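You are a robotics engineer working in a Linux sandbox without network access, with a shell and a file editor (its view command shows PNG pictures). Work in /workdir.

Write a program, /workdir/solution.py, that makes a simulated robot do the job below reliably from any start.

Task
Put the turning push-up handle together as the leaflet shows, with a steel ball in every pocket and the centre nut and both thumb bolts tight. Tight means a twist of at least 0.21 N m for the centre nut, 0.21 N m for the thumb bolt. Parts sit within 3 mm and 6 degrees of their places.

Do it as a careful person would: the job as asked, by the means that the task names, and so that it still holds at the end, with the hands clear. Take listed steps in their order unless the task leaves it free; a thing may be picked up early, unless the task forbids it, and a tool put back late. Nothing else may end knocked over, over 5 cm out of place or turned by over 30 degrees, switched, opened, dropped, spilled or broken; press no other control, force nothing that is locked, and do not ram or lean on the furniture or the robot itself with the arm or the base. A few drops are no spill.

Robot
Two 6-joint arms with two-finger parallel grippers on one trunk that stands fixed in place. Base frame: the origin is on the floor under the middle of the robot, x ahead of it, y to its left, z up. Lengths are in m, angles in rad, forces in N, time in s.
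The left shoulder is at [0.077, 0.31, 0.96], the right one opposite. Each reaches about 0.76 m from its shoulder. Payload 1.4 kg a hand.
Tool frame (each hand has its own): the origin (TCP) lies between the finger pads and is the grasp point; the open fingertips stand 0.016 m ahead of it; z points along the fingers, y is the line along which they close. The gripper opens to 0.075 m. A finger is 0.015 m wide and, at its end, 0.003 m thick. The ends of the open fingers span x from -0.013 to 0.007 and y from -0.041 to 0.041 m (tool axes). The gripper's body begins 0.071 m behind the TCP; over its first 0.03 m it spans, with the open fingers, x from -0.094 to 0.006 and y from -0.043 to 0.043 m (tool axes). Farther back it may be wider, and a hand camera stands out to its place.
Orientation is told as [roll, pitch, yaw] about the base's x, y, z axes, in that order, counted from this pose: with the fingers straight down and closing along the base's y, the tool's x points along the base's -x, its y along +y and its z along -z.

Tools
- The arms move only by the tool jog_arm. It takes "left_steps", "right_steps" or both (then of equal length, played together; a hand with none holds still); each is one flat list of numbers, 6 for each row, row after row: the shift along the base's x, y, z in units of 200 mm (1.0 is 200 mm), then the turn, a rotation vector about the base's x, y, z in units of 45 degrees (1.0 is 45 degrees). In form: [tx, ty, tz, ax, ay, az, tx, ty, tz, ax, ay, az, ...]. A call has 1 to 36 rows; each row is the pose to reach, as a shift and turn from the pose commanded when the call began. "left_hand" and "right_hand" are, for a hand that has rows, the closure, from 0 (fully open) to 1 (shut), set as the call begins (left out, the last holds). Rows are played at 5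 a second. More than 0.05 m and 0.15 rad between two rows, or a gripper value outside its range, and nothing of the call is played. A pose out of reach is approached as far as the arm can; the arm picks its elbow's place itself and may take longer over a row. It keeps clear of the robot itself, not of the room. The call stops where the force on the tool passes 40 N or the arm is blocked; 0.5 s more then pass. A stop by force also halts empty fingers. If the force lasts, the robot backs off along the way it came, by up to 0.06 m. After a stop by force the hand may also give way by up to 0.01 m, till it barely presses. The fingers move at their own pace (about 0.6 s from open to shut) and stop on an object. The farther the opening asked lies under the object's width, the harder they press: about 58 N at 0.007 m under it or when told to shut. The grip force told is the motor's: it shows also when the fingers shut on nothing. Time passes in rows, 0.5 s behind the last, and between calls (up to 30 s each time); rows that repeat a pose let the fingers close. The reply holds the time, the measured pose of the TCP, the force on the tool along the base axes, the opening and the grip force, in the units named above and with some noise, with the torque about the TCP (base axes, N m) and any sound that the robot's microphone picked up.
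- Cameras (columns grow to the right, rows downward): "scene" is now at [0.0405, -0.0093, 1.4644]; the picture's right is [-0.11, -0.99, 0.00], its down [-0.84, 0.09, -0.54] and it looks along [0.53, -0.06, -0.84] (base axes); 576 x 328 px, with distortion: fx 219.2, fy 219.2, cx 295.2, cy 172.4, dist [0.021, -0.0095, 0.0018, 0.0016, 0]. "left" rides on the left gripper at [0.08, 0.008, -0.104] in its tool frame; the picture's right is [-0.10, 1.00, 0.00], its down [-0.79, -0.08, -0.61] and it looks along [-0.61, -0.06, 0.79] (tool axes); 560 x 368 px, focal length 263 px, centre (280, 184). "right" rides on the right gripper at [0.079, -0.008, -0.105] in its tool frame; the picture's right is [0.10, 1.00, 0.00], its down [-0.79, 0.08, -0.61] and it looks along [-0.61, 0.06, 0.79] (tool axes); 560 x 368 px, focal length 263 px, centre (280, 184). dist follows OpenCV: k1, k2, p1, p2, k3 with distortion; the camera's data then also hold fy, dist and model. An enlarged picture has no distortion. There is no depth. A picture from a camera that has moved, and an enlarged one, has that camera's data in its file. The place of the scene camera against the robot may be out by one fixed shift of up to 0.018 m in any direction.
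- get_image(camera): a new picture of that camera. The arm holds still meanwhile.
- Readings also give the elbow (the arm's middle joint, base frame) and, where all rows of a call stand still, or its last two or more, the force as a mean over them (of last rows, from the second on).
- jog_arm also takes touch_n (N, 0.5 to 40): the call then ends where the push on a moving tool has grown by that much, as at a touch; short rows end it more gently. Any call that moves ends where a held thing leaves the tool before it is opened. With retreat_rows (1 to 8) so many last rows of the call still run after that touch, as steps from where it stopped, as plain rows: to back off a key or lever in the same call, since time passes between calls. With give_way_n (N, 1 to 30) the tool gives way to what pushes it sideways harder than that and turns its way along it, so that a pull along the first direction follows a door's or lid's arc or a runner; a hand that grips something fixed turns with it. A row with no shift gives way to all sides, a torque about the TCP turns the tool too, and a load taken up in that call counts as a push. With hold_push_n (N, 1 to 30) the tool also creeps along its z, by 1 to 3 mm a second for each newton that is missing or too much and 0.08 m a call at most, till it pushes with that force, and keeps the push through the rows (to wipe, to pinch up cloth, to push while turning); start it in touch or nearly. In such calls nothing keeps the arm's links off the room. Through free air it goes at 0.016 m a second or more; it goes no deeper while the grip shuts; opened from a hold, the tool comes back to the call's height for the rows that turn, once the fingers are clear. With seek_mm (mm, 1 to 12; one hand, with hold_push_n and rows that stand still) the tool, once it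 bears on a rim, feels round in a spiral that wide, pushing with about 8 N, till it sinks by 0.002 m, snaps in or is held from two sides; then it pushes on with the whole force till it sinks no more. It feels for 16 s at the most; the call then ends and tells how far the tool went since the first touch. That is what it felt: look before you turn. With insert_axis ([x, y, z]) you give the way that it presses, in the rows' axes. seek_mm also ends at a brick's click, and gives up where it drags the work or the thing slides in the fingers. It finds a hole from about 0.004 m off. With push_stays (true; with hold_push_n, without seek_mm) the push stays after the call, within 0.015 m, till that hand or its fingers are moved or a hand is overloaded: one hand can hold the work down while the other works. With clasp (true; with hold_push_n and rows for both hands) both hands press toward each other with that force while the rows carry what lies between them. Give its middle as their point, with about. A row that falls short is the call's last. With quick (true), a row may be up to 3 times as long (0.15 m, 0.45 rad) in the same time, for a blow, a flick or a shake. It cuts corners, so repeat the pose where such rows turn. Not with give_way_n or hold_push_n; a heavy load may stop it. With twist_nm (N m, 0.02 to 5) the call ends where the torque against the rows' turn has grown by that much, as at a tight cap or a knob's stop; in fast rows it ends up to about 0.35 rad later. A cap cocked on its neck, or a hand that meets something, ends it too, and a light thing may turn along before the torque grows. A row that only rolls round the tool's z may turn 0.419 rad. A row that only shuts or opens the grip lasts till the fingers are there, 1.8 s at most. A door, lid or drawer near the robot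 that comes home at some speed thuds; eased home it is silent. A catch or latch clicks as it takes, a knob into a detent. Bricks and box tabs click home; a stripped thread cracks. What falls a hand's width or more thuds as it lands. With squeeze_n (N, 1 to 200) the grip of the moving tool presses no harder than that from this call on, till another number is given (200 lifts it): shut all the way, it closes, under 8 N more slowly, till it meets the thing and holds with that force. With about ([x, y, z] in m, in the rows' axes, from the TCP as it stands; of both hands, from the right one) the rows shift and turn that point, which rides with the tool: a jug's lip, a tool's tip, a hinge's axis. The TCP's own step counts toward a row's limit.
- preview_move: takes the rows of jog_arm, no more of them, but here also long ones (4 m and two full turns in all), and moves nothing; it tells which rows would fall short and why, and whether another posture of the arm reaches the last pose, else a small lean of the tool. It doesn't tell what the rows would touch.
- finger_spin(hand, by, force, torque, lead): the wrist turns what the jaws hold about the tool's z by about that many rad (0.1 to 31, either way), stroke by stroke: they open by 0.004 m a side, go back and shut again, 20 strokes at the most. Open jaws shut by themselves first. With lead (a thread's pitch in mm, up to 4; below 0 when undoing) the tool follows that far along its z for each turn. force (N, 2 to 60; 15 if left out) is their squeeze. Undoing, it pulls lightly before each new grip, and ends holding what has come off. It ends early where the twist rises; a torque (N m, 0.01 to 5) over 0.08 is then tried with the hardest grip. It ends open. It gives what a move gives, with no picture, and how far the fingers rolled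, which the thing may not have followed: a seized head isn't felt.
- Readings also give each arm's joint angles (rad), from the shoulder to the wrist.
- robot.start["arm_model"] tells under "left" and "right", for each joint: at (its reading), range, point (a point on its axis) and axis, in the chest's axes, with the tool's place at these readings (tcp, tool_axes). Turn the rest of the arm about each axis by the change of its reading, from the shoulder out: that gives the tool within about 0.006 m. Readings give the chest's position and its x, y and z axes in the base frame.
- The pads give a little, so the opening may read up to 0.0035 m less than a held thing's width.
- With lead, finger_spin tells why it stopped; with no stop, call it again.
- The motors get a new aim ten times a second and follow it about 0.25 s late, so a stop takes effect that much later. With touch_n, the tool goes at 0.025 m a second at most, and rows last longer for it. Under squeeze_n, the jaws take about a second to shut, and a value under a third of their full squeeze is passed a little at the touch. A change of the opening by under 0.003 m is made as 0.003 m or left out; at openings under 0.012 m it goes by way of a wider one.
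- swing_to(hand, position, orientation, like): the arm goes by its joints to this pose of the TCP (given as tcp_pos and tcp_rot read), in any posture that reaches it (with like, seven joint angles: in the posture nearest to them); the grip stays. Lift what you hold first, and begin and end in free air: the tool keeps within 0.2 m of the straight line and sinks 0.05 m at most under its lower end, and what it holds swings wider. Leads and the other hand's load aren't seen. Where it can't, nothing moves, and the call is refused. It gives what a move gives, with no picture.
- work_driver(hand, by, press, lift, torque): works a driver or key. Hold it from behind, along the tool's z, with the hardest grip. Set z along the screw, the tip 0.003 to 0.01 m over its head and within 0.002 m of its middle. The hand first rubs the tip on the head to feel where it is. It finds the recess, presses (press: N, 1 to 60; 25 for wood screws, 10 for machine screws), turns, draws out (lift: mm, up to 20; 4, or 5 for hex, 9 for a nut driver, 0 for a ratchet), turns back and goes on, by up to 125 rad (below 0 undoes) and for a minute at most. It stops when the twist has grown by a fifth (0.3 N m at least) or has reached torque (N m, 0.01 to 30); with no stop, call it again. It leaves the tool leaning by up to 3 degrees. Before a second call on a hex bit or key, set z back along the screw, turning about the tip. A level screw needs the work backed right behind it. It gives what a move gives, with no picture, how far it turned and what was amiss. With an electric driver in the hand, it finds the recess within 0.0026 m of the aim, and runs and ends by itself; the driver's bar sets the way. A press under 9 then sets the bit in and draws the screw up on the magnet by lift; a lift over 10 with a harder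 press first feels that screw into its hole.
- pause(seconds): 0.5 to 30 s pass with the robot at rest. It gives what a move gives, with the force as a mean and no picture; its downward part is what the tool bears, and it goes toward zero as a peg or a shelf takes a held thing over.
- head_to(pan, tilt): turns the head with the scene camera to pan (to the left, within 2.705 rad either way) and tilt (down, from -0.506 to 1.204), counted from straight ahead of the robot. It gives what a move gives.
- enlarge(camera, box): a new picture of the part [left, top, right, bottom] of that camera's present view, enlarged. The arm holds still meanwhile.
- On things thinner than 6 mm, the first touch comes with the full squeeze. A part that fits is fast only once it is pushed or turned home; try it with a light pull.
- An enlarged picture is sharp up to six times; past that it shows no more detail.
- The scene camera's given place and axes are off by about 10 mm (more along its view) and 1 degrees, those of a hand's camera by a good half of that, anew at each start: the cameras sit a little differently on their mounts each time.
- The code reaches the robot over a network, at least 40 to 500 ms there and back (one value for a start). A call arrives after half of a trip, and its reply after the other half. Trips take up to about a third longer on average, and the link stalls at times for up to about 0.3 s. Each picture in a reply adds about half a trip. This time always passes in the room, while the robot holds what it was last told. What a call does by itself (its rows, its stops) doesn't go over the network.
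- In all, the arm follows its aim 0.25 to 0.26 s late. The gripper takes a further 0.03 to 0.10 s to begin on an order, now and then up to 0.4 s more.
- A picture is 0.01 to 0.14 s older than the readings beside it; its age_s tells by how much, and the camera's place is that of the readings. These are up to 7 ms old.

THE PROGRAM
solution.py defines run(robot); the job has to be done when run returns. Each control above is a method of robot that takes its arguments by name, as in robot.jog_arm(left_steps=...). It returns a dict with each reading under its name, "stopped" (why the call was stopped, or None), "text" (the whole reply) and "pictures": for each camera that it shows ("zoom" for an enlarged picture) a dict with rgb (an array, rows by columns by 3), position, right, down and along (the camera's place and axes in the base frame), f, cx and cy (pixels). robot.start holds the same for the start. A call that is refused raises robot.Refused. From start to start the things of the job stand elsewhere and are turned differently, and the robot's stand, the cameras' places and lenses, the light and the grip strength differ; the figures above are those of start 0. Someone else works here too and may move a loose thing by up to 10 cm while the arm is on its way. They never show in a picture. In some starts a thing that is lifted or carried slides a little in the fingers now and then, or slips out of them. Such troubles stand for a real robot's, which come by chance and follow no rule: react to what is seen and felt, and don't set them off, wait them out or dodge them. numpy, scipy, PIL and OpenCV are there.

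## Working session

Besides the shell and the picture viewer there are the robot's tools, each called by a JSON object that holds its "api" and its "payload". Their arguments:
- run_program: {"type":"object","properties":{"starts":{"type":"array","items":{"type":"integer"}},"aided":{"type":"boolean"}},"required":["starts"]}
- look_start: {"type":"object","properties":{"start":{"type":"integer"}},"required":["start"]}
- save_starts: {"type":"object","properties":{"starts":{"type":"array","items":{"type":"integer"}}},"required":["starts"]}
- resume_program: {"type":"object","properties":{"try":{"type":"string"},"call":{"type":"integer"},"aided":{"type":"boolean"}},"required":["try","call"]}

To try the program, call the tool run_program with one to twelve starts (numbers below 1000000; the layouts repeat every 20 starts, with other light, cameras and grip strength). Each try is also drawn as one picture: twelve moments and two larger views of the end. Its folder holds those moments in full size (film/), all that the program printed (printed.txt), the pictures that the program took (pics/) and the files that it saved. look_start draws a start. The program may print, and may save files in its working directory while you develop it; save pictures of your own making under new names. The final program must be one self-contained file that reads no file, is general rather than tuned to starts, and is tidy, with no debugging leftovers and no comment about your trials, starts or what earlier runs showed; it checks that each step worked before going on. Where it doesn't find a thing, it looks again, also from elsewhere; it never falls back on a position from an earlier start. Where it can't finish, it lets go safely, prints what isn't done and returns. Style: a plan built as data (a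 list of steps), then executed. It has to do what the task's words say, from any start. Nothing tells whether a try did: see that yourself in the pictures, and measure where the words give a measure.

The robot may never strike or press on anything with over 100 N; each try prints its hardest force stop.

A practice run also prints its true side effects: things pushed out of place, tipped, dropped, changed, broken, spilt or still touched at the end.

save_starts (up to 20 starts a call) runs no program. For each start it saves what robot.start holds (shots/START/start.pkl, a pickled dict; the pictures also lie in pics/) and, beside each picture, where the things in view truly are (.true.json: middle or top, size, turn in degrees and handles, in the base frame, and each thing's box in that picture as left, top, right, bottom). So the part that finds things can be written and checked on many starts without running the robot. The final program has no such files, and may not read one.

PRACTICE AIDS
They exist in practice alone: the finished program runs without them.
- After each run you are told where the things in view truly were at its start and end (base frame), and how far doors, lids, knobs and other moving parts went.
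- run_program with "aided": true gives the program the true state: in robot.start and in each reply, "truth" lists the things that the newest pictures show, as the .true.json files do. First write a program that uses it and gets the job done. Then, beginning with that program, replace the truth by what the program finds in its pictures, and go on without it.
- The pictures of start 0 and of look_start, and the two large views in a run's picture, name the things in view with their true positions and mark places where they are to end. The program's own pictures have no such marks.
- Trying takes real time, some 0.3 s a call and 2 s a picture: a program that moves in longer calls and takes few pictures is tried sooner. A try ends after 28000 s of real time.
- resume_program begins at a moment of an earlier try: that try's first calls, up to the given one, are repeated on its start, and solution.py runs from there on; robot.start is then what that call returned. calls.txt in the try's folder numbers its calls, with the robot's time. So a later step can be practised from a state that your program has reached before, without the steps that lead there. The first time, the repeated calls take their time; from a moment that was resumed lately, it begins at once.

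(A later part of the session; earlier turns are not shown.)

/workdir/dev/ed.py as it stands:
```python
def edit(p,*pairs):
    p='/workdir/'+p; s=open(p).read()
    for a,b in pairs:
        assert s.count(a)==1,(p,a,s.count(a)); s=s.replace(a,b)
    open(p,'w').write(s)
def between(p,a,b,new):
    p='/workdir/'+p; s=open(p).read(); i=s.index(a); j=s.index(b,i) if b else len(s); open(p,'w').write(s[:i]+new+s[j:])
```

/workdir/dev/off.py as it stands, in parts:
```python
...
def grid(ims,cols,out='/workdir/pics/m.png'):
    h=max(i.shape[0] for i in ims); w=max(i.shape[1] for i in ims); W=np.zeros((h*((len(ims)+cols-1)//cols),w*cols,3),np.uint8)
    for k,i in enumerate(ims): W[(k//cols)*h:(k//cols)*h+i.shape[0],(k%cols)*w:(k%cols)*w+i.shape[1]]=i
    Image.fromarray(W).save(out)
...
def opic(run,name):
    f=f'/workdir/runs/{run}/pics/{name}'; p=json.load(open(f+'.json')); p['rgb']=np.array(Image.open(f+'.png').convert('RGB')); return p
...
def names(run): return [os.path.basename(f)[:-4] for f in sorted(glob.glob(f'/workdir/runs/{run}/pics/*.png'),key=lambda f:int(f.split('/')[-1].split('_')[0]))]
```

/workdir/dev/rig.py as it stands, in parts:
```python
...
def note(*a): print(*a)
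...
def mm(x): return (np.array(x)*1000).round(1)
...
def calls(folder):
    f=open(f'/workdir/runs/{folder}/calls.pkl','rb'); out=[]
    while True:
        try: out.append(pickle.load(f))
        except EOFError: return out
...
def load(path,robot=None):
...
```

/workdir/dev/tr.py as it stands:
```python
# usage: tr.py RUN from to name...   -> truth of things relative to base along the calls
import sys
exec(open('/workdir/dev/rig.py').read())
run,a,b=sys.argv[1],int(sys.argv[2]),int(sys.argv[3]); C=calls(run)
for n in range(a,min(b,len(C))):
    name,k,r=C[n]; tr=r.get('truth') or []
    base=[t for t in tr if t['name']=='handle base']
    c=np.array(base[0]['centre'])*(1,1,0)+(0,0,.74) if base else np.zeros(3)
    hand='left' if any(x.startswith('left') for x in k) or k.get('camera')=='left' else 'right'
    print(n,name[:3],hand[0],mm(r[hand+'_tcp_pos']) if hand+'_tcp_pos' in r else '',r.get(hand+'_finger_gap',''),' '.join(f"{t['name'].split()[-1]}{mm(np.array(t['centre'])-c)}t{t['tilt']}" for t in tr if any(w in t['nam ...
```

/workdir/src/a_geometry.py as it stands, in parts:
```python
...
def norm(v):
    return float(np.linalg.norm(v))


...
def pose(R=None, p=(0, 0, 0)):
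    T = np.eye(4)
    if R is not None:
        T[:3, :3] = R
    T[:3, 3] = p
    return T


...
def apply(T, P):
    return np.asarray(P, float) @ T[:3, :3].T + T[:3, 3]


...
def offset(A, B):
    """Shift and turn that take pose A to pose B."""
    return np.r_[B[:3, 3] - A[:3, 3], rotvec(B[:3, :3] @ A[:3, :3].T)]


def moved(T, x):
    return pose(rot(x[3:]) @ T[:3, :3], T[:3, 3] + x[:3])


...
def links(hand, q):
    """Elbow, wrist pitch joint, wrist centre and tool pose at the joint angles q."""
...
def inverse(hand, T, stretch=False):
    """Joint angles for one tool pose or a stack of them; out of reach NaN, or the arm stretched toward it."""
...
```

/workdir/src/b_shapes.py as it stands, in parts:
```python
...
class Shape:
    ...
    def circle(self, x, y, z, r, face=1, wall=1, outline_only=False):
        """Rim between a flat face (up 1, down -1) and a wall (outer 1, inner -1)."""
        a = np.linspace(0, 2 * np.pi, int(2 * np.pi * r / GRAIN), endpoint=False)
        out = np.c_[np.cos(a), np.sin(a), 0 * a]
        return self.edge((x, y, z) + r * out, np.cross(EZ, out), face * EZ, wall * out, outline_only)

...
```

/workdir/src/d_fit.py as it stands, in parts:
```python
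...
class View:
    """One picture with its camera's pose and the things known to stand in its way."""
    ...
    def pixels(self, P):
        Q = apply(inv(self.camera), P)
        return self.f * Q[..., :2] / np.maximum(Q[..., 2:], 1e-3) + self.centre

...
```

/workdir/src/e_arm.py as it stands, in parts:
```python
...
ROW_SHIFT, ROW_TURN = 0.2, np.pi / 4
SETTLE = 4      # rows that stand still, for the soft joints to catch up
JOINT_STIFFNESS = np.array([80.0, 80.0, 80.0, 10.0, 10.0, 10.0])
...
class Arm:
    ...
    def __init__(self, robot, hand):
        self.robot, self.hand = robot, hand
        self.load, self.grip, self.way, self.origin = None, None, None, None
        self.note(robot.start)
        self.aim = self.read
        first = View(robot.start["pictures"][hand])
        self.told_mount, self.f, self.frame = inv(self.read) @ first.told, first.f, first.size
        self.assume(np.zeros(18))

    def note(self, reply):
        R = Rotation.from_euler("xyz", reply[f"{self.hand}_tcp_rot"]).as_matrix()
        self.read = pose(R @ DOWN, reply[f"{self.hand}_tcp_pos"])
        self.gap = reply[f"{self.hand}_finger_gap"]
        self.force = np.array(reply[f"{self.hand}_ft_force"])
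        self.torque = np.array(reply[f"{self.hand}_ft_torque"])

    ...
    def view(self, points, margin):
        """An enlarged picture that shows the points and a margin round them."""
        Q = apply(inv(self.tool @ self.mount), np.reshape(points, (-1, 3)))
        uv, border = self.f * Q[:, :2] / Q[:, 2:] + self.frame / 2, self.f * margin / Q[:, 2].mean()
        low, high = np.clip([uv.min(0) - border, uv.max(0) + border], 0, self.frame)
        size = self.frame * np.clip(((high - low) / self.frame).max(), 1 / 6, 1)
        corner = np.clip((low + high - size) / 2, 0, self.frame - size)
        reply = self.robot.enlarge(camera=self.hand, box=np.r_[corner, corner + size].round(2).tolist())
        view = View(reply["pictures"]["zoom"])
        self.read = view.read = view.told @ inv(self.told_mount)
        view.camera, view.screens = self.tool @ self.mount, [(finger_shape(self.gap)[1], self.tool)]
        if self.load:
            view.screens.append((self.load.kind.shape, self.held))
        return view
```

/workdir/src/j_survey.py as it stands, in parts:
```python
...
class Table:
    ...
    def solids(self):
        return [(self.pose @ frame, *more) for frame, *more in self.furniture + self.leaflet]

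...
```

```bash
cd /workdir; python dev/tr.py 048_start2 330 400 disc bush | awk 'NR%2==1' | cut -c1-170; python - <<'E'
exec(open('dev/rig.py').read())
C=calls('048_start2'); print(C[340][2]['text']); print(C[340][2]['truth'][:2])
E
```

```text
330 enl r   bush[-1.  1. 25.]t0
332 enl r   bush[-1.  1. 25.]t0 disc[-1. -5. 77.]t1
334 jog r [375.4  34.5 829. ] 0.0309 bush[-1.  1. 25.]t0 disc[ 0. -1. 71.]t1
336 jog r [374.5  35.5 815.3] 0.0309 bush[-1.  1. 25.]t0 disc[-1.  1. 57.]t0
338 jog r [375.5  36.3 812.9] 0.0309 bush[-1.  1. 25.]t0 disc[ 0.  1. 55.]t0
340 jog r [374.4  35.5 809.4] 0.0309 bush[-1.  1. 25.]t0 disc[-2.  1. 51.]t0
342 enl r   bush[-1.  1. 25.]t0 disc[-3. -1. 51.]t0
344 jog r [374.1  34.2 813.4] 0.0309 bush[-1.  1. 25.]t0 disc[-2. -1. 55.]t0
346 jog r [375.7  36.  817.8] 0.0309 bush[-1.  1. 25.]t0 disc[ 1.  1. 60.]t0
348 jog r [375.6  35.7 809.3] 0.0309 bush[-1.  1. 25.]t0 disc[ 0.  1. 52.]t0
350 enl r   bush[ 0.  1. 25.]t0 disc[ 0.  0. 49.]t0
352 jog r [376.   35.3 808.8] 0.0309 bush[ 0.  1. 26.]t0 disc[ 0.  0. 51.]t0
354 jog r [375.6  35.6 809.9] 0.0309 bush[ 0.  1. 27.]t0 disc[ 0.  0. 51.]t1
356 jog r [376.4  35.5 812. ] 0.0309 bush[ 0.  1. 29.]t0 disc[ 0.  0. 53.]t1
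358 jog r [375.6  35.9 808.9] 0.0309 bush[ 0.  1. 27.]t0 disc[ 0.  0. 51.]t1
360 enl r   bush[ 0.  1. 25.]t0 disc[ 0.  0. 49.]t1
362 jog r [376.2  35.7 809.4] 0.0309 bush[ 0.  1. 27.]t1 disc[ 0.  0. 51.]t1
364 jog r [376.1  35.5 811.7] 0.0309 bush[ 0.  1. 30.]t0 disc[ 0.  0. 53.]t1
366 jog r [376.3  35.8 808.6] 0.0309 bush[ 0.  1. 26.]t0 disc[ 0.  0. 50.]t1
368 jog r [376.4  36.4 808.6] 0.0309 bush[ 0.  1. 26.]t0 disc[ 0.  1. 50.]t1
370 jog r [376.8  35.9 809.6] 0.0309 bush[ 0.  1. 27.]t0 disc[ 0.  1. 51.]t1
372 jog r [376.9  35.8 807.7] 0.0309 bush[ 0.  0. 25.]t0 disc[ 0.  0. 49.]t1
374 jog r [376.9  36.  811.2] 0.0309 bush[ 0.  0. 29.]t0 disc[ 0.  0. 52.]t2
376 enl r   bush[ 0.  0. 25.]t0 disc[ 0.  0. 48.]t1
378 jog r [378.   35.1 809.9] 0.0309 bush[ 0.  0. 27.]t0 disc[ 1. -1. 51.]t1
380 jog r [378.1  35.1 809.2] 0.0309 bush[ 0.  0. 27.]t0 disc[ 1. -1. 50.]t1
382 jog r [377.7  36.2 810.7] 0.0309 bush[ 1.  0. 28.]t0 disc[ 1.  0. 51.]t2
384 jog r [377.7  35.7 808.3] 0.0309 bush[ 1.  0. 26.]t0 disc[ 1.  0. 49.]t1
386 jog r [377.3  35.8 807.9] 0.0309 bush[ 1.  0. 26.]t0 disc[ 1. -1. 49.]t1
388 jog r [378.5  35.2 809.4] 0.0309 bush[ 1.  0. 27.]t0 disc[ 1.  0. 50.]t2
390 jog r [377.8  35.7 809.4] 0.0309 bush[ 1.  0. 28.]t0 disc[ 1.  0. 50.]t1
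392 enl r   bush[ 1.  0. 25.]t0 disc[ 1.  0. 48.]t1
394 jog r [377.6  36.  808.3] 0.0309 bush[ 1.  0. 27.]t0 disc[ 1.  0. 49.]t1
396 jog r [378.1  36.  808.6] 0.0309 bush[ 1.  0. 26.]t0 disc[ 1.  0. 49.]t2
398 jog r [377.8  35.9 809.2] 0.0309 bush[ 1.  0. 27.]t0 disc[ 1.  0. 50.]t2
clock: 622.8
left_tcp_pos: [0.2442, 0.4307, 1.049]
left_tcp_rot: [-0.031, -0.352, 0.6]
left_ft_force: [0.4, 0.8, 0.7]
left_ft_torque: [-0.01, 0.04, -0.01]
left_finger_gap: 0.0299
left_grip_force: 0.0
left_joint angles: [-0.642, -0.29, 0.0, 1.792, 1.29, 1.525, -0.04]
left_elbow: [0.0162, 0.2671, 1.213]
right_tcp_pos: [0.3744, 0.0355, 0.8094]
right_tcp_rot: [0.024, 0.054, -0.126]
right_ft_force: [1.0, 1.4, -1.1]
right_ft_torque: [-0.04, 0.0, 0.03]
right_finger_gap: 0.0309
right_grip_force: 54.7
right_joint angles: [0.724, 1.012, 0.0, 1.011, 1.134, 1.515, 0.852]
right_elbow: [0.2431, -0.138, 1.1]
right joints allow a turn about the tool's z of: [1.222, -2.967]
chest position: [0.0, 0.0002, 0.9599]
chest axes: [[1.0, 0.0, 0.0], [0.0, 1.0, 0.0], [0.0, 0.0, 1.0]]
head pan, tilt: [0.002, 0.998]
[{'name': 'handle base', 'centre': [0.407, 0.082, 0.767], 'size': [0.16, 0.16, 0.054], 'yaw': -75.0, 'tilt': 0, 'foot_top_z': [0.74, 0.794]}, {'name': 'steel ball', 'centre': [0.394, 0.131, 0.76], 'size': [0.016, 0.016, 0.016], 'yaw': -106.0, 'tilt': 20, 'foot_top_z': [0.749, 0.771]}]
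```

```bash
cd /workdir; cat > dev/st.sh <<'E'
#!/bin/bash
# st.sh RUN_startS step [pattern to drop]
awk -v s="$2" '/^STEP/{on=($2==s)} on' /workdir/runs/$1/log.txt | grep -Ev "${3:-^  (peck|load|part|loose)}" | cut -c1-170
E
chmod +x dev/st.sh; dev/st.sh 048_start11 9 | head -40; dev/st.sh 048_start18 9 | head -50
```

```text
STEP 9 put the bush on the stud @call 244 t=436
 take bush [0.56  0.398 0.753] left cost 0.58 [10, 10] [20. 34.] 0
   ! stopped in row 26 (left hand): the held thing left the tool; the commanded pose is now the measured one stopped in row 26 (left hand): the held thing left the tool; 
put the bush on the stud: the left arm didn't get through a move (stopped in row 26 (left hand): the held thing left the tool; the commanded pose is now the measured one)
  survey base [0.533 0.076 0.752] weak {} missing [] built 7
 take bush [0.607 0.302 0.75 ] left cost 3.5 [50, 40] [20. 30.] 0
 take bush [0.4   0.113 0.753] left cost 0.46 [10, 10] [20. 34.] 0
   ! stopped in row 8 (left hand): the held thing left the tool; the commanded pose is now the measured one stopped in row 8 (left hand): the held thing left the tool; th
put the bush on the stud: the left arm didn't get through a move (stopped in row 8 (left hand): the held thing left the tool; the commanded pose is now the measured one)
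  survey base [0.533 0.076 0.752] weak {} missing [] built 7
 take bush [0.45  0.2   0.753] left cost 0.53 [10, 10] [20. 34.] 0
  LOOK bush at [ 0.5  3.5 18.2] err fwd/side/up [ 0.7 -0.3 -0.8] sight 21 tilt 0.3
  LOOK bush at [-2.3 -0.6 -1.1] err fwd/side/up [ 0.5 -0.6 -0.1] sight 26 tilt 0.7
  LOOK bush at [-1.7 -1.1 -1.4] err fwd/side/up [-0.3 -0.3 -0.4] sight 27 tilt 0.7
  LOOK bush at [-1.3 -1.9 -1.5] err fwd/side/up [ 0.2 -0.7 -0.5] sight 26 tilt 0.7
  LOOK bush at [-1.8 -0.9 -1.5] err fwd/side/up [ 0.  -0.3 -0.5] sight 26 tilt 0.6
  LOOK bush at [-0.9 -1.2 -1.6] err fwd/side/up [-0.4 -0.2 -0.6] sight 26 tilt 0.9
  LOOK bush at [-2.3  0.3 -1.2] err fwd/side/up [ 0.4 -0.6 -0.2] sight 25 tilt 0.9
  LOOK bush at [-1.9 -1.2 -1.3] err fwd/side/up [-0.3 -0.3 -0.3] sight 26 tilt 0.6
  LOOK bush at [-1.5 -1.8 -1.3] err fwd/side/up [ 0.2 -0.4 -0.3] sight 25 tilt 0.6
  LOOK bush at [-1.7 -1.3 -1.4] err fwd/side/up [ 0.9 -1.  -0.4] sight 25 tilt 0.5
  LOOK bush at [-1.2 -1.8 -1.5] err fwd/side/up [-0.1  0.3 -0.5] sight 26 tilt 0.7
put the bush on the stud: the bush doesn't go in
  survey base [0.532 0.074 0.752] weak {} missing [] built 7
 take bush [0.447 0.199 0.753] left cost 0.53 [10, 10] [20. 34.] 0
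  LOOK bush at [-0.1  2.4 16.5] err fwd/side/up [ 0.7 -0.6 -0.5] sight 22 tilt 0.0
  LOOK bush at [-2.  -1.1 -1.3] err fwd/side/up [-0.1 -0.  -0.3] sight 26 tilt 0.2
  LOOK bush at [-2.3 -0.5 -1.4] err fwd/side/up [ 0.6 -0.6 -0.4] sight 26 tilt 0.8
  LOOK bush at [-0.2  0.6 -6.3] err fwd/side/up [ 0.6 -0.6 -0.3] sight 26 tilt 0.7
  TRUTH base[0,0,27] bush[-1,0,25]
STEP 9 put the bush on the stud @call 248 t=423
 take bush [0.548 0.263 0.753] left cost 0.6 [10, 10] [20. 34.] 0
  LOOK bush at [-3.4 -0.8 20.7] err fwd/side/up [-0.5  0.3 -0.3] sight 19 tilt 0.3
  LOOK bush at [-2.6 -1.4 -0.9] err fwd/side/up [-0.7 -0.2  0.1] sight 21 tilt 0.2
  LOOK bush at [-2.4 -0.8 -0.9] err fwd/side/up [0.2 1.  0.1] sight 21 tilt 0.2
  LOOK bush at [-2.5 -1.2 -1.2] err fwd/side/up [ 0.6 -0.1 -0.2] sight 21 tilt 0.3
  LOOK bush at [-2.5 -1.2 -0.8] err fwd/side/up [ 0.6 -0.1  0.2] sight 21 tilt 0.4
  LOOK bush at [-2.4 -1.2 -1. ] err fwd/side/up [-0.2  0.6  0. ] sight 21 tilt 0.3
  LOOK bush at [-2.4 -1.1 -0.9] err fwd/side/up [-0.2  0.5  0.1] sight 21 tilt 0.4
  LOOK bush at [-2.4 -1.2 -1. ] err fwd/side/up [-0.2  0.6  0. ] sight 21 tilt 0.5
  LOOK bush at [-2.5 -1.1 -1. ] err fwd/side/up [ 0.6 -0.1  0. ] sight 21 tilt 0.4
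  LOOK bush at [-2.4 -1.3 -1. ] err fwd/side/up [-0.8 -0.2 -0. ] sight 21 tilt 0.3
  LOOK bush at [-2.5 -1.2 -0.9] err fwd/side/up [-0.2  0.5  0.1] sight 21 tilt 0.3
put the bush on the stud: the bush doesn't go in
  survey base [0.518 0.069 0.752] weak {} missing [] built 7
 take bush [0.545 0.262 0.753] left cost 0.54 [10, 10] [20. 34.] 0
  LOOK bush at [-3.9 -2.  20.2] err fwd/side/up [ 1.3  0.1 -0.8] sight 19 tilt 0.3
  LOOK bush at [-2.8 -0.8 -0.8] err fwd/side/up [0.5 0.7 0.2] sight 22 tilt 0.1
  LOOK bush at [-2.2 -1.7 -1. ] err fwd/side/up [-0.1  1.1 -0. ] sight 22 tilt 0.2
  LOOK bush at [-2.3 -1.1 -1. ] err fwd/side/up [-0.3  0.5  0. ] sight 21 tilt 0.4
  LOOK bush at [-2.2 -1.  -1.1] err fwd/side/up [ 0.3 -0.3 -0.1] sight 21 tilt 0.9
  LOOK bush at [-2.3 -1.4 -1.1] err fwd/side/up [-0.8  0.  -0.1] sight 21 tilt 0.7
  LOOK bush at [-2.2 -1.3 -1.2] err fwd/side/up [ 0.6 -0.  -0.2] sight 21 tilt 0.9
  LOOK bush at [-2.3 -0.9 -1.3] err fwd/side/up [-0.4  0.4 -0.3] sight 21 tilt 0.8
  LOOK bush at [-2.3 -1.4  1.2] err fwd/side/up [0.1 0.7 0.2] sight 21 tilt 0.8
  LOOK bush at [-2.2 -1.6 -0.8] err fwd/side/up [0.8 0.1 0.2] sight 21 tilt 1.0
  LOOK bush at [-2.1 -1.3 -1. ] err fwd/side/up [-0.2  0.8  0. ] sight 21 tilt 0.8
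  LOOK bush at [-2.2 -1.4 -1.2] err fwd/side/up [ 0.6  0.  -0.2] sight 21 tilt 0.8
  LOOK bush at [-2.3 -1.1 -1. ] err fwd/side/up [-0.9 -0.2 -0. ] sight 21 tilt 0.4
put the bush on the stud: the bush doesn't go in
  survey base [0.501 0.064 0.752] weak {} missing [] built 7
 take bush [0.542 0.262 0.753] left cost 0.32 [10, 10] [20. 34.] 0
  LOOK bush at [-2.5  0.2 21.2] err fwd/side/up [ 1.7  0.1 -0.8] sight 36 tilt 0.4
  LOOK bush at [-0.7 -1.2 -1.6] err fwd/side/up [ 1.3  0.6 -0.6] sight 40 tilt 0.3
  LOOK bush at [-0.2 -1.3 -1.9] err fwd/side/up [ 0.9  0.1 -0.9] sight 41 tilt 0.1
  LOOK bush at [ 0.7 -0.5 -7.7] err fwd/side/up [ 0.9 -0.  -0.7] sight 42 tilt 0.3
  TRUTH base[0,0,27] bush[-1,0,25]
```

```bash
cd /workdir; dev/st.sh 048_start18 9 '^  (load|loose)' | sed -n 2,30p; python - <<'E'
exec(open('dev/rig.py').read())
C=calls('048_start18')
aim=None
for n in range(262,296):
    name,k,r=C[n]
    if name!='jog_arm': print(n,name); continue
    tr=r['truth']; b=[t for t in tr if t['name']=='handle base'][0]['centre']; u=[t for t in tr if 'bush' in t['name']][0]['centre']
    s=np.array(k['left_steps']).reshape(-1,6)
    print(n,len(s),mm(s[-1,:3]*.2),mm(r['left_tcp_pos']),mm(b)[:2],mm(u),np.array(r['left_joint angles'])[[0,1,3,4,5,6]],r['left_ft_force'])
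E
```

```text
 take bush [0.548 0.263 0.753] left cost 0.6 [10, 10] [20. 34.] 0
  part base 0.88 502 [-1.5 -0.2 -0.3  1.2 -4.4 12.5]
  LOOK bush at [-3.4 -0.8 20.7] err fwd/side/up [-0.5  0.3 -0.3] sight 19 tilt 0.3
  peck 0 [ 1.1  0.6 -1.3]
  part base 0.92 438 [-0.3  0.5 -0.7 -0.1 -3.7  1.4]
  LOOK bush at [-2.6 -1.4 -0.9] err fwd/side/up [-0.7 -0.2  0.1] sight 21 tilt 0.2
  peck 1 [ 0.2 -0.8  0.3]
  peck 2 [ 0.5  1.6 -0. ]
  peck 3 [ 0.1 -0.5  0.3]
  peck 4 [-0.2 -0.5  0.4]
  peck 5 [-0.  -0.2  0.5]
  peck 6 [-0.2 -0.2  0.7]
  peck 7 [-0.5  0.3 -0. ]
  part base 0.89 429 [-1.2 -0.5  0.1 -0.2 -3.9 -0. ]
  LOOK bush at [-2.4 -0.8 -0.9] err fwd/side/up [0.2 1.  0.1] sight 21 tilt 0.2
  peck 8 [ 0.8 -0.3  0.6]
  peck 9 [ 0.2  0.4 -0.1]
  peck 10 [0.1 0.  0.3]
  peck 11 [-0.2 -0.3  0.6]
  peck 12 [0.3 0.2 0.2]
  peck 13 [-0.4  0.1  0.2]
  peck 14 [-0.7  0.5  0.5]
  part base 0.89 437 [-1.9 -0.9 -0.  -0.2 -3.7 -2. ]
  LOOK bush at [-2.5 -1.2 -1.2] err fwd/side/up [ 0.6 -0.1 -0.2] sight 21 tilt 0.3
  peck 15 [0.4 0.1 0.4]
  peck 16 [ 0.2 -0.   0.2]
  peck 17 [-0.3 -0.1  0.4]
  peck 18 [-0.1  0.1  0.2]
  peck 19 [-1.3 -0.1  0.1]
262 enlarge
263 22 [ -12.6 -184.4   34.9] [514.5  78.9 831.5] [519.  74.] [515.  73. 828.] [ 0.586  1.033  0.902  1.227  1.717 -1.773] [-0.3, -0.4, 0.3]
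264 enlarge
265 enlarge
266 15 [  3.4   0.8 -15.7] [518.   77.8 816.9] [519.  74.] [518.  71. 814.] [ 0.585  1.058  0.913  1.185  1.719 -1.777] [-0.5, 0.5, -0.3]
267 11 [ -3.    0.3 -11.3] [515.4  78.4 804.3] [519.  74.] [516.  73. 801.] [ 0.586  1.058  0.965  1.134  1.719 -1.777] [3.7, -3.0, -0.2]
268 5 [-0.4 -0.3 -3.7] [515.8  78.5 801.3] [519.  74.] [516.  72. 798.] [ 0.585  1.068  0.956  1.136  1.716 -1.778] [-0.2, -0.5, -0.5]
269 5 [-0.8 -0.4 -3.7] [515.3  77.7 798.7] [519.  74.] [516.  72. 795.] [ 0.586  1.066  0.969  1.124  1.717 -1.778] [3.9, -4.0, -0.4]
270 3 [-0.3  0.4 -1.1] [515.4  78.8 797.1] [519.  74.] [516.  72. 794.] [ 0.585  1.068  0.974  1.117  1.717 -1.778] [-0.7, 1.1, 0.7]
271 2 [-0.4 -0.7  0. ] [515.4  78.8 797.1] [519.  74.] [516.  72. 794.] [ 0.585  1.068  0.974  1.117  1.717 -1.778] [-0.3, 0.4, 0.4]
272 2 [-0.4 -0.7  0. ] [514.9  77.8 795.9] [519.  74.] [516.  72. 793.] [ 0.588  1.077  0.962  1.126  1.719 -1.777] [-1.2, 1.7, 0.0]
273 7 [-3.5  0.9 -7. ] [515.2  78.8 793.2] [519.  74.] [516.  72. 790.] [ 0.585  1.072  0.983  1.105  1.717 -1.778] [0.1, 0.7, 0.1]
274 enlarge
275 enlarge
276 4 [ 2.5 -0.8 12.7] [515.4  78.1 797.8] [518.  73.] [516.  72. 794.] [ 0.586  1.072  0.965  1.126  1.719 -1.777] [5.9, -4.9, -1.3]
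277 7 [ -3.7   0.6 -14.7] [514.5  77.5 792.9] [518.  73.] [516.  72. 790.] [ 0.588  1.073  0.981  1.107  1.719 -1.773] [0.1, 0.2, 1.8]
278 4 [ 3.4 -0.2 13.5] [514.6  78.2 794.4] [518.  73.] [516.  72. 791.] [ 0.588  1.072  0.977  1.11   1.723 -1.773] [1.7, -1.2, -0.6]
279 7 [ -3.7   0.6 -13.5] [514.7  79.9 792.5] [518.  73.] [516.  72. 790.] [ 0.585  1.066  0.997  1.094  1.719 -1.775] [-5.6, 4.4, 0.8]
280 4 [ 3.4 -1.2 14.1] [514.4  78.  797.6] [518.  73.] [515.  72. 794.] [ 0.588  1.066  0.977  1.119  1.723 -1.775] [-2.7, 2.0, -0.2]
281 7 [ -3.7   0.6 -14.1] [514.3  77.8 792.8] [518.  73.] [515.  72. 790.] [ 0.59   1.066  0.995  1.093  1.721 -1.773] [1.1, 0.4, 1.2]
282 4 [ 3.5 -0.2 13. ] [514.9  78.1 799.1] [518.  73.] [515.  72. 795.] [ 0.588  1.068  0.969  1.124  1.723 -1.773] [6.1, -3.9, -1.4]
283 7 [ -3.7   0.6 -13. ] [514.   77.8 792.9] [518.  73.] [515.  72. 790.] [ 0.59   1.068  0.993  1.096  1.723 -1.773] [0.6, -0.7, 1.8]
284 4 [ 3.7 -0.2 11.3] [514.2  77.8 794.9] [518.  73.] [515.  72. 792.] [ 0.59   1.07   0.981  1.11   1.724 -1.773] [-0.1, 0.8, 0.1]
285 7 [ -3.7   0.6 -11.3] [514.2  78.1 793. ] [518.  73.] [515.  72. 790.] [ 0.59   1.066  0.995  1.096  1.723 -1.773] [2.1, -1.1, 2.6]
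286 4 [ 3.5 -0.2 11.7] [514.1  78.6 795.6] [518.  73.] [515.  72. 793.] [ 0.588  1.068  0.979  1.114  1.724 -1.773] [-2.1, 0.1, -1.2]
287 7 [ -3.7   0.6 -11.7] [514.   78.1 793.2] [518.  73.] [515.  72. 790.] [ 0.59   1.068  0.993  1.098  1.724 -1.772] [0.6, -0.7, 2.4]
288 4 [ 3.6 -0.3 11.8] [514.3  78.5 796. ] [518.  73.] [515.  72. 792.] [ 0.588  1.068  0.979  1.114  1.724 -1.773] [2.4, -1.6, 0.2]
289 7 [ -3.8   0.6 -11.8] [513.7  78.6 792.5] [518.  73.] [515.  73. 790.] [ 0.588  1.065  0.998  1.093  1.723 -1.773] [-1.9, 1.3, 1.2]
290 enlarge
291 enlarge
292 4 [ 2.9 -1.7 11.9] [513.9  78.2 795.9] [518.  73.] [515.  72. 793.] [ 0.59   1.065  0.99   1.105  1.724 -1.772] [2.3, -1.0, -0.5]
293 7 [ -3.7   0.6 -11.9] [513.8  77.5 793. ] [518.  73.] [515.  72. 790.] [ 0.592  1.061  1.005  1.087  1.726 -1.775] [2.5, -0.7, 0.6]
294 4 [ 3.3 -0.4 11.6] [513.6  78.  794.7] [517.  73.] [515.  72. 792.] [ 0.592  1.061  1.     1.094  1.726 -1.772] [1.8, -1.2, -0.6]
295 7 [ -3.7   0.6 -11.6] [513.1  78.2 792.3] [517.  73.] [515.  72. 790.] [ 0.592  1.059  1.012  1.082  1.724 -1.773] [-4.3, 4.3, 2.0]
```

```bash
cd /workdir; cat > dev/t33.py <<'E'
exec(open('dev/rig.py').read())
def rd(r,h): return pose(Rotation.from_euler('xyz',r[h+'_tcp_rot']).as_matrix()@DOWN,r[h+'_tcp_pos'])
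def cam(p):
    U,_,V=np.linalg.svd(np.c_[p['right'],p['down'],p['along']]); return pose(U@V,p['position'])
for s in sys.argv[1:]:
    C=calls(s); st=C[0][2]
    M={h:inv(rd(st,h))@cam(st['pictures'][h]) for h in SIDE}; out={h:[] for h in SIDE}
    for (n0,k0,r0),(n1,k1,r1) in zip(C,C[1:]):
        if n0=='jog_arm' and n1=='enlarge' and k1['camera'] in SIDE and k1['camera']+'_steps' in k0:
            h=k1['camera']; out[h].append(offset(rd(r0,h),cam(r1['pictures']['zoom'])@inv(M[h])))
    for h in SIDE:
        if out[h]: print(s,h,len(out[h]),mm(np.median(out[h],0)),mm(np.percentile(np.abs(out[h]),90,axis=0)))
E
python dev/t33.py 048_start18 048_start11 048_start16; python - <<'E'
exec(open('dev/rig.py').read())
C=calls('048_start18')
for n in (273,274,275,276): print(n,C[n][1] if n in(274,275) else '',{k:v for k,v in C[n][2].items() if k.startswith('left_t') or k=='pictures'})
E
```

```text
048_start18 left 115 [-0.5 -0.7 -0.  -0.5 -0.  -0.2] [3.  1.8 0.6 1.6 1.5 1.1]
048_start18 right 28 [ 0.2 -0.4 -0.2 -0.1  0.5  0.5] [0.5 0.9 0.5 1.2 1.6 1.4]
048_start11 left 140 [-0.7 -1.4  0.   1.  -0.4  1. ] [1.9 2.8 0.4 2.4 1.5 2.1]
048_start11 right 26 [-0.3 -0.2 -0.2  1.  -0.5 -1.5] [0.9 0.7 0.6 2.2 2.6 2.2]
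048_start16 left 77 [-0.1  0.5 -0.4 -1.   1.4 -0.7] [0.8 2.3 0.7 2.  2.4 1.8]
048_start16 right 85 [-0.5  0.2 -0.   0.6  0.2 -0.3] [1.1 0.6 0.5 1.6 1.5 1.6]
273  {'left_tcp_pos': [0.5152, 0.0788, 0.7932], 'left_tcp_rot': [-0.047, 0.14, -2.369], 'pictures': {}}
274 {'camera': 'left', 'box': [221.36, 130.59, 341.38, 209.46]} {'pictures': {'zoom': {'position': array([0.568, 0.114, 0.907]), 'right': array([ 0.631, -0.774, -0.061]), 'down': array([-0.652, -0.571,  0.5  ]), 'along': array([-0.421, -0.276, -0.864]), 'f': 1227.2, 'cx': 273.5, 'cy': 249.1, 'age_s': 0.114}}}
275 {'camera': 'left', 'box': [92.78, 0.0, 474.78, 251.03]} {'pictures': {'zoom': {'position': array([0.568, 0.114, 0.907]), 'right': array([ 0.631, -0.774, -0.06 ]), 'down': array([-0.652, -0.571,  0.5  ]), 'along': array([-0.421, -0.276, -0.864]), 'f': 385.7, 'cx': 274.4, 'cy': 269.7, 'age_s': 0.101}}}
276  {'left_tcp_pos': [0.5154, 0.0781, 0.7978], 'left_tcp_rot': [-0.051, 0.141, -2.368], 'pictures': {}}
```

```bash
cd /workdir; cat > dev/t34.py <<'E'
exec(open('dev/rig.py').read())
def rd(r,h): return pose(Rotation.from_euler('xyz',r[h+'_tcp_rot']).as_matrix()@DOWN,r[h+'_tcp_pos'])
def cam(p):
    U,_,V=np.linalg.svd(np.c_[p['right'],p['down'],p['along']]); return pose(U@V,p['position'])
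for s in sys.argv[1:]:
    C=calls(s); st=C[0][2]
    for h in SIDE:
        A=[];B=[]
        for (n0,k0,r0),(n1,k1,r1) in zip(C,C[1:]):
            if n0=='jog_arm' and n1=='enlarge' and k1['camera']==h and h+'_steps' in k0:
                A.append(rd(r0,h)); B.append(cam(r1['pictures']['zoom']))
        A=np.array(A);B=np.array(B)
        if len(A)<10: continue
        M0=inv(rd(st,h))@cam(st['pictures'][h])
        def res(x): return np.concatenate([offset(moved(a,x[6:])@moved(M0,x[:6]),b)*(1,1,1,.1,.1,.1) for a,b in zip(A,B)])
        r=least_squares(res,np.zeros(12),x_scale=.001,loss='soft_l1',f_scale=.0003)
        e=res(r.x).reshape(-1,6)
        print(s,h,len(A),'mount',mm(moved(M0,r.x[:6])[:3,3]),mm(r.x[3:6]),'bias',mm(r.x[6:]),'p90',mm(np.percentile(abs(e),90,axis=0))[:3])
E
python dev/t34.py 048_start18 048_start11 048_start16 048_start10 048_start14
```

```text
048_start18 left 115 mount [  79.2    7.8 -104.9] [ 0. -1.  1.] bias [-1.9 -0.   0.  -0.3  0.3  0.7] p90 [0.3 0.3 0.3]
048_start18 right 28 mount [  79.2   -7.7 -104.9] [-0.2  0.2  0.3] bias [ 0.4 -0.3 -1.1 -0.3  0.4  0.6] p90 [0.3 0.3 0.3]
048_start11 left 140 mount [  79.2    7.7 -104.7] [ 0.9  0.3 -0.9] bias [ 0.2 -1.7  0.3  1.1 -0.2  0.2] p90 [0.3 0.3 0.3]
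048_start11 right 26 mount [  79.2   -7.7 -104.7] [1.8 0.  2. ] bias [ 0.3  0.5 -0.7  0.9 -0.9  0.8] p90 [0.2 0.3 0.4]
048_start16 left 77 mount [  79.2    7.8 -104.7] [ 1.8 -0.   0.4] bias [1.1 0.9 0.1 0.  0.4 0.2] p90 [0.3 0.3 0.3]
048_start16 right 85 mount [  79.2   -7.7 -104.8] [ 1.1 -0.1  0.3] bias [-0.4  0.1 -0.8  0.4  0.8  0.1] p90 [0.3 0.3 0.3]
048_start10 left 61 mount [  79.2    7.7 -104.8] [-1.2  0.3  0.6] bias [-1.5  0.3  0.2 -0.6  0.1  0.2] p90 [0.3 0.2 0.3]
048_start10 right 152 mount [  79.2   -7.8 -104.8] [-1.   0.4 -0.5] bias [ 0.2 -0.4 -0.8 -0.6  0.1  0.1] p90 [0.3 0.3 0.3]
048_start14 left 146 mount [  79.2    7.7 -104.6] [-0.2  0.5 -0.8] bias [-0.6 -1.4  0.3 -0.1  0.4 -0.8] p90 [0.3 0.4 0.3]
```

```bash
cd /workdir; python - <<'E'
exec(open('dev/rig.py').read())
for run in ('048_start11','048_start13','048_start14'):
    C=calls(run)
    for n,(name,k,r) in enumerate(C):
        if r.get('stopped') and 'left the tool' in r['stopped']:
            print(run,n,r['stopped'][:60])
            for m in range(n-5,n+2):
                nm,kk,rr=C[m]
                if nm=='jog_arm':
                    tr=[t for t in rr['truth'] if ('bush' if '14' not in run else 'ball') in t['name']]
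                    t=min(tr,key=lambda t:norm(np.array(t['centre'])-rr['left_tcp_pos'])) if tr else {}
                    print('   ',m,len(kk.get('left_steps',[]))//6,{a:b for a,b in kk.items() if 'steps' not in a},rr['clock'],mm(rr['left_tcp_pos']),rr['left_finger_gap'],rr['left_grip_force'],t.get('centre'),t.get('tilt'))
E
```

```text
048_start11 259 stopped in row 26 (left hand): the held thing left the tool;
    254 2 {} 476.6 [555.7 395.4 762.7] 0.0339 0.0 [0.557, 0.393, 0.753] 0
    255 5 {'left_hand': 1.0, 'squeeze_n': 30} 479.0 [556.5 394.8 761.5] 0.0192 26.1 [0.555, 0.393, 0.753] 0
    256 5 {} 480.7 [554.4 394.1 763.7] 0.0192 26.4 [0.553, 0.392, 0.755] 1
    257 7 {} 482.9 [556.2 396.7 792.5] 0.0192 26.3 [0.555, 0.393, 0.784] 1
    259 36 {} 489.9 [523.5 224.7 841.7] 0.0 41.8 [0.604, 0.298, 0.749] 90
    260 7 {} 492.0 [527.1 223.4 875.7] 0.0 41.0 [0.604, 0.298, 0.749] 90
048_start11 315 stopped in row 8 (left hand): the held thing left the tool; 
    310 2 {} 588.9 [400.5 103.8 761.3] 0.0339 0.0 [0.4, 0.105, 0.753] 0
    311 5 {'left_hand': 1.0, 'squeeze_n': 30} 591.3 [400.4 103.9 761.4] 0.018 26.5 [0.4, 0.105, 0.753] 0
    312 5 {} 593.0 [398.5 104.9 765.2] 0.018 25.8 [0.399, 0.106, 0.756] 0
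    313 7 {} 595.1 [400.2 104.  794.2] 0.018 25.9 [0.4, 0.105, 0.786] 0
    315 30 {} 598.2 [418.3  91.3 847.3] 0.0 0.1 [0.446, 0.194, 0.753] 0
    316 7 {} 600.4 [417.1  92.6 872.6] 0.0 0.1 [0.446, 0.194, 0.753] 0
048_start13 256 stopped in row 9 (left hand): the held thing left the tool; 
    251 5 {} 427.9 [538.5 328.5 761.7] 0.0336 0.1 [0.54, 0.33, 0.753] 0
    252 5 {'left_hand': 1.0, 'squeeze_n': 30} 430.3 [538.1 328.9 761. ] 0.019 27.2 [0.539, 0.33, 0.753] 0
    253 5 {} 431.8 [536.9 328.5 765.2] 0.019 26.9 [0.538, 0.33, 0.757] 0
    254 7 {} 433.8 [536.1 329.1 791.2] 0.019 26.9 [0.537, 0.33, 0.783] 1
    256 31 {} 436.9 [534.1 286.  880.8] 0.0 20.0 [0.453, 0.398, 0.749] 90
    257 2 {} 437.9 [534.4 286.  882.4] 0.0 19.5 [0.453, 0.398, 0.749] 90
```

```bash
cd /workdir; python - <<'E'
exec(open('dev/rig.py').read())
C=calls('048_start14')
for n,(name,k,r) in enumerate(C[:200]):
    if r.get('stopped'):
        print(n,r['stopped'][:80])
        for m in range(n-5,n+2):
            nm,kk,rr=C[m]
            if nm=='jog_arm':
                tr=[t for t in rr['truth'] if 'ball' in t['name']]
                t=min(tr,key=lambda t:norm(np.array(t['centre'])-rr['left_tcp_pos'])) if tr else {}
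                print('   ',m,len(kk.get('left_steps',[]))//6,{a:b for a,b in kk.items() if 'steps' not in a},rr['clock'],mm(rr['left_tcp_pos']),rr['left_finger_gap'],rr['left_grip_force'],t.get('centre'))
E
dev/st.sh 048_start14 3 xxx | head -30; dev/st.sh 048_start13 9 xxx | head -20; ls runs/048_start13 runs/048_start13/film | head -40
```

```text
116 stopped in row 4 (left hand): the arm was blocked; the commanded pose is now the
    111 3 {} 230.5 [423.1 533.5 756.8] 0.0295 0.1 [0.425, 0.534, 0.748]
    112 5 {'left_hand': 1.0, 'squeeze_n': 15} 233.6 [422.6 534.6 757.2] 0.0148 11.8 [0.425, 0.534, 0.748]
    113 5 {} 235.3 [422.5 534.5 757.7] 0.0148 11.7 [0.425, 0.534, 0.748]
    114 7 {} 237.6 [414.  530.6 777.5] 0.0148 12.2 [0.415, 0.529, 0.767]
    116 36 {} 239.9 [407.3 527.5 804.1] 0.0148 12.0 [0.409, 0.528, 0.795]
    117 7 {} 242.1 [410.2 528.9 832.2] 0.0148 11.9 [0.412, 0.53, 0.822]
118 stopped in row 4 (left hand): the arm was blocked; the commanded pose is now the
    113 5 {} 235.3 [422.5 534.5 757.7] 0.0148 11.7 [0.425, 0.534, 0.748]
    114 7 {} 237.6 [414.  530.6 777.5] 0.0148 12.2 [0.415, 0.529, 0.767]
    116 36 {} 239.9 [407.3 527.5 804.1] 0.0148 12.0 [0.409, 0.528, 0.795]
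    117 7 {} 242.1 [410.2 528.9 832.2] 0.0148 11.9 [0.412, 0.53, 0.822]
    118 9 {} 244.1 [419.6 532.9 815. ] 0.0148 12.0 [0.421, 0.535, 0.805]
    119 2 {} 245.2 [419.4 533.  814.9] 0.0148 11.7 [0.421, 0.535, 0.805]
STEP 3 put ball 2 into a pocket @call 99 t=262
 take ball [0.428 0.533 0.748] left cost 1.66 [0, 0] [16. 30.] 0
  loose ball 0.62 63 [ 1.2  5.2 -0.1 -0.  -0.  -0. ]
  loose ball 0.64 126 [-1.6  1.1  1.2 -0.   0.  -0.1]
  load 0.69 84 [ 1.2  0.5  0.   0.1 -0.3 -0. ] 0.0148
   ! stopped in row 4 (left hand): the arm was blocked; the commanded pose is now the measured one the left forearm leant on something, up to 17 N | stops so far: 1 | sto
put ball 2 into a pocket: the left arm didn't get through a move (stopped in row 4 (left hand): the arm was blocked; the commanded pose is now the measured one)
   ! stopped in row 4 (left hand): the arm was blocked; the commanded pose is now the measured one the left forearm leant on something, up to 15 N | stops so far: 2 | sto
while putting the ball back: the left arm didn't get through a move (stopped in row 4 (left hand): the arm was blocked; the commanded pose is now the measured one)
  survey base [0.446 0.117 0.752] weak {} missing [] built 2
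 take ball [0.365 0.396 0.748] left cost 1.66 [0, 0] [16. 30.] 0
  loose ball 0.8 63 [-0.3  2.8  1.2  0.  -0.   0. ]
  loose ball 0.91 126 [-1.   0.1  1.6  0.  -0.   0. ]
  load 0.87 82 [ 0.6  0.2 -0.8  0.2 -0.6 -0. ] 0.0148
  load 0.9 82 [-0.2  0.1  0.3  0.   0.1 -0. ] 0.0148
  part base 0.92 697 [ 0.5  0.4 -0.4  2.9 -1.4  3.6]
  LOOK ball at [ 1.5 -0.8 27.4] err fwd/side/up [-0.8 -0.8  1.4] sight 31 tilt 0.4
  EMPTY  part ball 0.64 126 [-1.3  3.   2.4  0.   0.   0. ]
  part ball 0.83 126 [-1.4  2.3  1.6 -0.   0.  -0. ]
  TRUTH base[0,0,27] ball[8,52,20]t31 ball[49,18,20]t7
STEP 9 put the bush on the stud @call 244 t=419
 take bush [0.537 0.324 0.753] left cost 0.31 [0, 0] [20. 34.] 0
  loose bush 0.89 159 [ 1.   1.8  0.2  1.1 -2.1  2.1]
  loose bush 0.85 226 [ 0.   0.3 -0.2  2.  -3.7  6.7]
  load 0.93 138 [ 0.2  1.6  0.6 13.4 -2.1 -0.1] 0.019
   SOUND 256 heard: thud | stopped in row 9 (left hand): the held thing left the tool; the commanded pose is now the measured one
   ! stopped in row 9 (left hand): the held thing left the tool; the commanded pose is now the measured one heard: thud | stopped in row 9 (left hand): the held thing lef
put the bush on the stud: the left arm didn't get through a move (stopped in row 9 (left hand): the held thing left the tool; the commanded pose is now the measured one)
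  survey base [0.472 0.037 0.752] weak {} missing [] built 7
put the bush on the stud: the bush can't be taken so as to fit it
  survey base [0.472 0.037 0.752] weak {} missing [] built 7
put the bush on the stud: the bush can't be taken so as to fit it
  survey base [0.472 0.037 0.752] weak {} missing [] built 7
put the bush on the stud: the bush can't be taken so as to fit it
  survey base [0.472 0.037 0.752] weak {} missing [] built 7
put the bush on the stud: the bush can't be taken so as to fit it
  TRUTH base[0,0,27] ball[-40,35,20]t26 ball[10,51,20]t1 ball[-50,-18,20]t1 ball[-10,-50,20]t30 ball[50,16,20]t18
FAILED 9 put the bush on the stud
runs/048_start13:
calls.pkl
calls.txt
film
film.png
log.txt
map.pkl
pics
printed.txt
solution.py
step0.pkl
step1.pkl
step2.pkl
step3.pkl
step4.pkl
step5.pkl
step6.pkl
step7.pkl
step8.pkl
step9.pkl

runs/048_start13/film:
00_0s.png
01_28s.png
02_59s.png
03_87s.png
04_111s.png
05_150s.png
06_188s.png
07_238s.png
08_296s.png
09_366s.png
10_445s.png
11_499s.png
```

```bash
cd /workdir; python - <<'E'
exec(open('dev/ed.py').read())
edit('src/e_arm.py',
("""        self.note(robot.start)
        self.aim = self.read
        first = View(robot.start["pictures"][hand])
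        self.told_mount,""","""        first, self.bias = View(robot.start["pictures"][hand]), np.zeros(3)
        self.note(robot.start)
        self.bias = first.told[:3, 3] - apply(self.read, CAMERA * (1, SIDE[hand], 1))   # of the TCP's reading
        self.note(robot.start)
        self.aim = self.read
        self.told_mount,"""),
("""reply[f"{self.hand}_tcp_pos"])""","""self.bias + reply[f"{self.hand}_tcp_pos"])"""),
("""        self.read = view.read = view.told @ inv(self.told_mount)
""","""        view.read = view.told @ inv(self.told_mount)
        self.bias = self.bias + 0.08 * np.clip((view.read - self.read)[:3, 3], -0.0004, 0.0004)
        self.read = view.read
"""),
("SETTLE = 4 ","CAMERA = np.array([0.0792, 0.0077, -0.1048])    # the left hand's, in its tool frame\nSETTLE = 4 "))
exec(open('dev/rig.py').read())
C=calls('048_start14'); r=C[116][2]; print(r['text'][-900:]); print(C[118][2]['left_elbow'],C[118][2]['left_joint angles'],C[118][2]['left_tcp_rot'])
b=load('runs/048_start14/step3.pkl'); print(b.table.pose,b.table.half)
for n in (114,116,118):
    q=np.array(C[n][2]['left_joint angles'])[[0,1,3,4,5,6]]; q2=inverse('left',pose(Rotation.from_euler('xyz',C[n][2]['left_tcp_rot']).as_matrix()@DOWN,C[n][2]['left_tcp_pos']),True)
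    print(q2, links('left',q2)[0])
E
ls runs/048_start14/film
```

```text
 [-0.005, 0.081, 0.501]
left_ft_force: [1.6, 0.7, -0.1]
left_ft_torque: [-0.02, 0.04, -0.05]
left_finger_gap: 0.0148
left_grip_force: 12.0
left_joint angles: [-0.572, 0.96, 0.0, 1.138, 1.124, 1.571, -0.072]
left_elbow: [0.259, 0.428, 1.112]
right_tcp_pos: [0.2352, -0.43, 1.0477]
right_tcp_rot: [-0.017, -0.342, -0.494]
right_ft_force: [-0.1, -0.5, 0.1]
right_ft_torque: [0.01, -0.01, 0.04]
right_finger_gap: 0.0749
right_grip_force: 0.1
right_joint angles: [-0.634, -0.312, 0.0, 1.81, 1.304, 1.543, -0.131]
right_elbow: [0.011, -0.264, 1.2111]
left joints allow a turn about the tool's z of: [1.92, -2.094]
the left forearm leant on something, up to 17 N
chest position: [0.0001, -0.0001, 0.9601]
chest axes: [[1.0, 0.0, 0.0], [0.0, 1.0, 0.0], [0.0, 0.0, 1.0]]
head pan, tilt: [0.0, 0.998]
stops so far: 1
stopped in row 4 (left hand): the arm was blocked; the commanded pose is now the measured one
[0.2582, 0.4259, 1.1131] [-0.567, 0.951, 0.0, 1.098, 1.124, 1.569, -0.073] [-0.005, 0.031, 0.496]
[[ 1.    -0.004  0.     0.507]
 [ 0.004  1.     0.     0.125]
 [ 0.     0.     1.     0.74 ]
 [ 0.     0.     0.     1.   ]] [0.24  0.464 0.   ]
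[ 0.572  1.024 -0.448 -0.504 -0.006 -0.072] [[0.266 0.433 1.097]
 [0.467 0.562 1.014]
 [0.462 0.559 0.94 ]]
[ 0.572  0.961 -0.435 -0.445  0.001 -0.071] [[0.259 0.428 1.111]
 [0.462 0.559 1.04 ]
 [0.457 0.556 0.966]]
[ 0.568  0.95  -0.471 -0.448 -0.003 -0.072] [[0.258 0.426 1.114]
 [0.464 0.558 1.054]
 [0.462 0.557 0.98 ]]
00_0s.png
01_87s.png
02_255s.png
03_504s.png
04_836s.png
05_1241s.png
06_1587s.png
07_2409s.png
08_2484s.png
09_2791s.png
10_3121s.png
11_3169s.png
```

View /workdir/runs/048_start14/film.png

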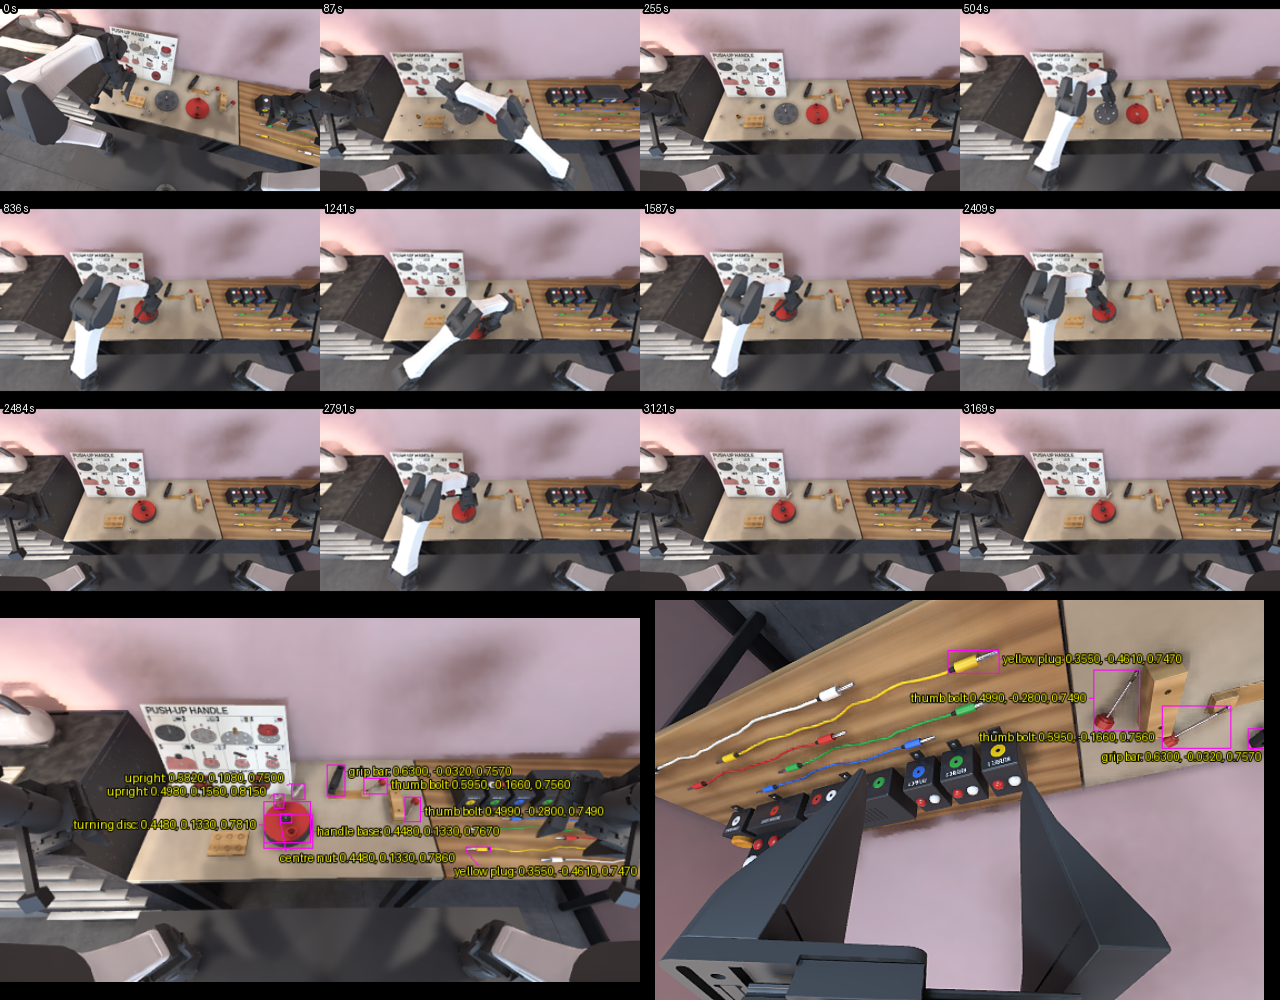

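```bash
cd /workdir; python - <<'E'
exec(open('dev/off.py').read())
N=names('048_start14'); print(N[:6],[n for n in N if 'scene' in n][:5])
v=View(opic('048_start14',[n for n in N if 'scene' in n][0]))
im=cv2.resize(v.rgb,None,fx=2,fy=2,interpolation=cv2.INTER_CUBIC)
b=load('runs/048_start14/step3.pkl')
for T,h,_ in b.table.solids()[1:2]+b.table.solids()[3:4]:
    pass
for P in [(0.464,0.558,1.054),(0.258,0.426,1.114),(0.462,0.557,0.98)]:
    cv2.circle(im,tuple((2*v.pixels(np.array(P))).astype(int).tolist()),5,(0,255,0),-1)
for z in (.74,.85,.97,1.05):
    for x in np.arange(.17,.76,.02): cv2.circle(im,tuple((2*v.pixels(np.array([x,.125+.464+.04,z]))).astype(int).tolist()),2,(255,255,0),-1)
grid([im],1)
E
```

```text
['000_scene', '000_left', '000_right', '005_scene', '006_zoom', '007_zoom'] ['000_scene', '005_scene', '077_scene', '149_scene', '303_scene']
```

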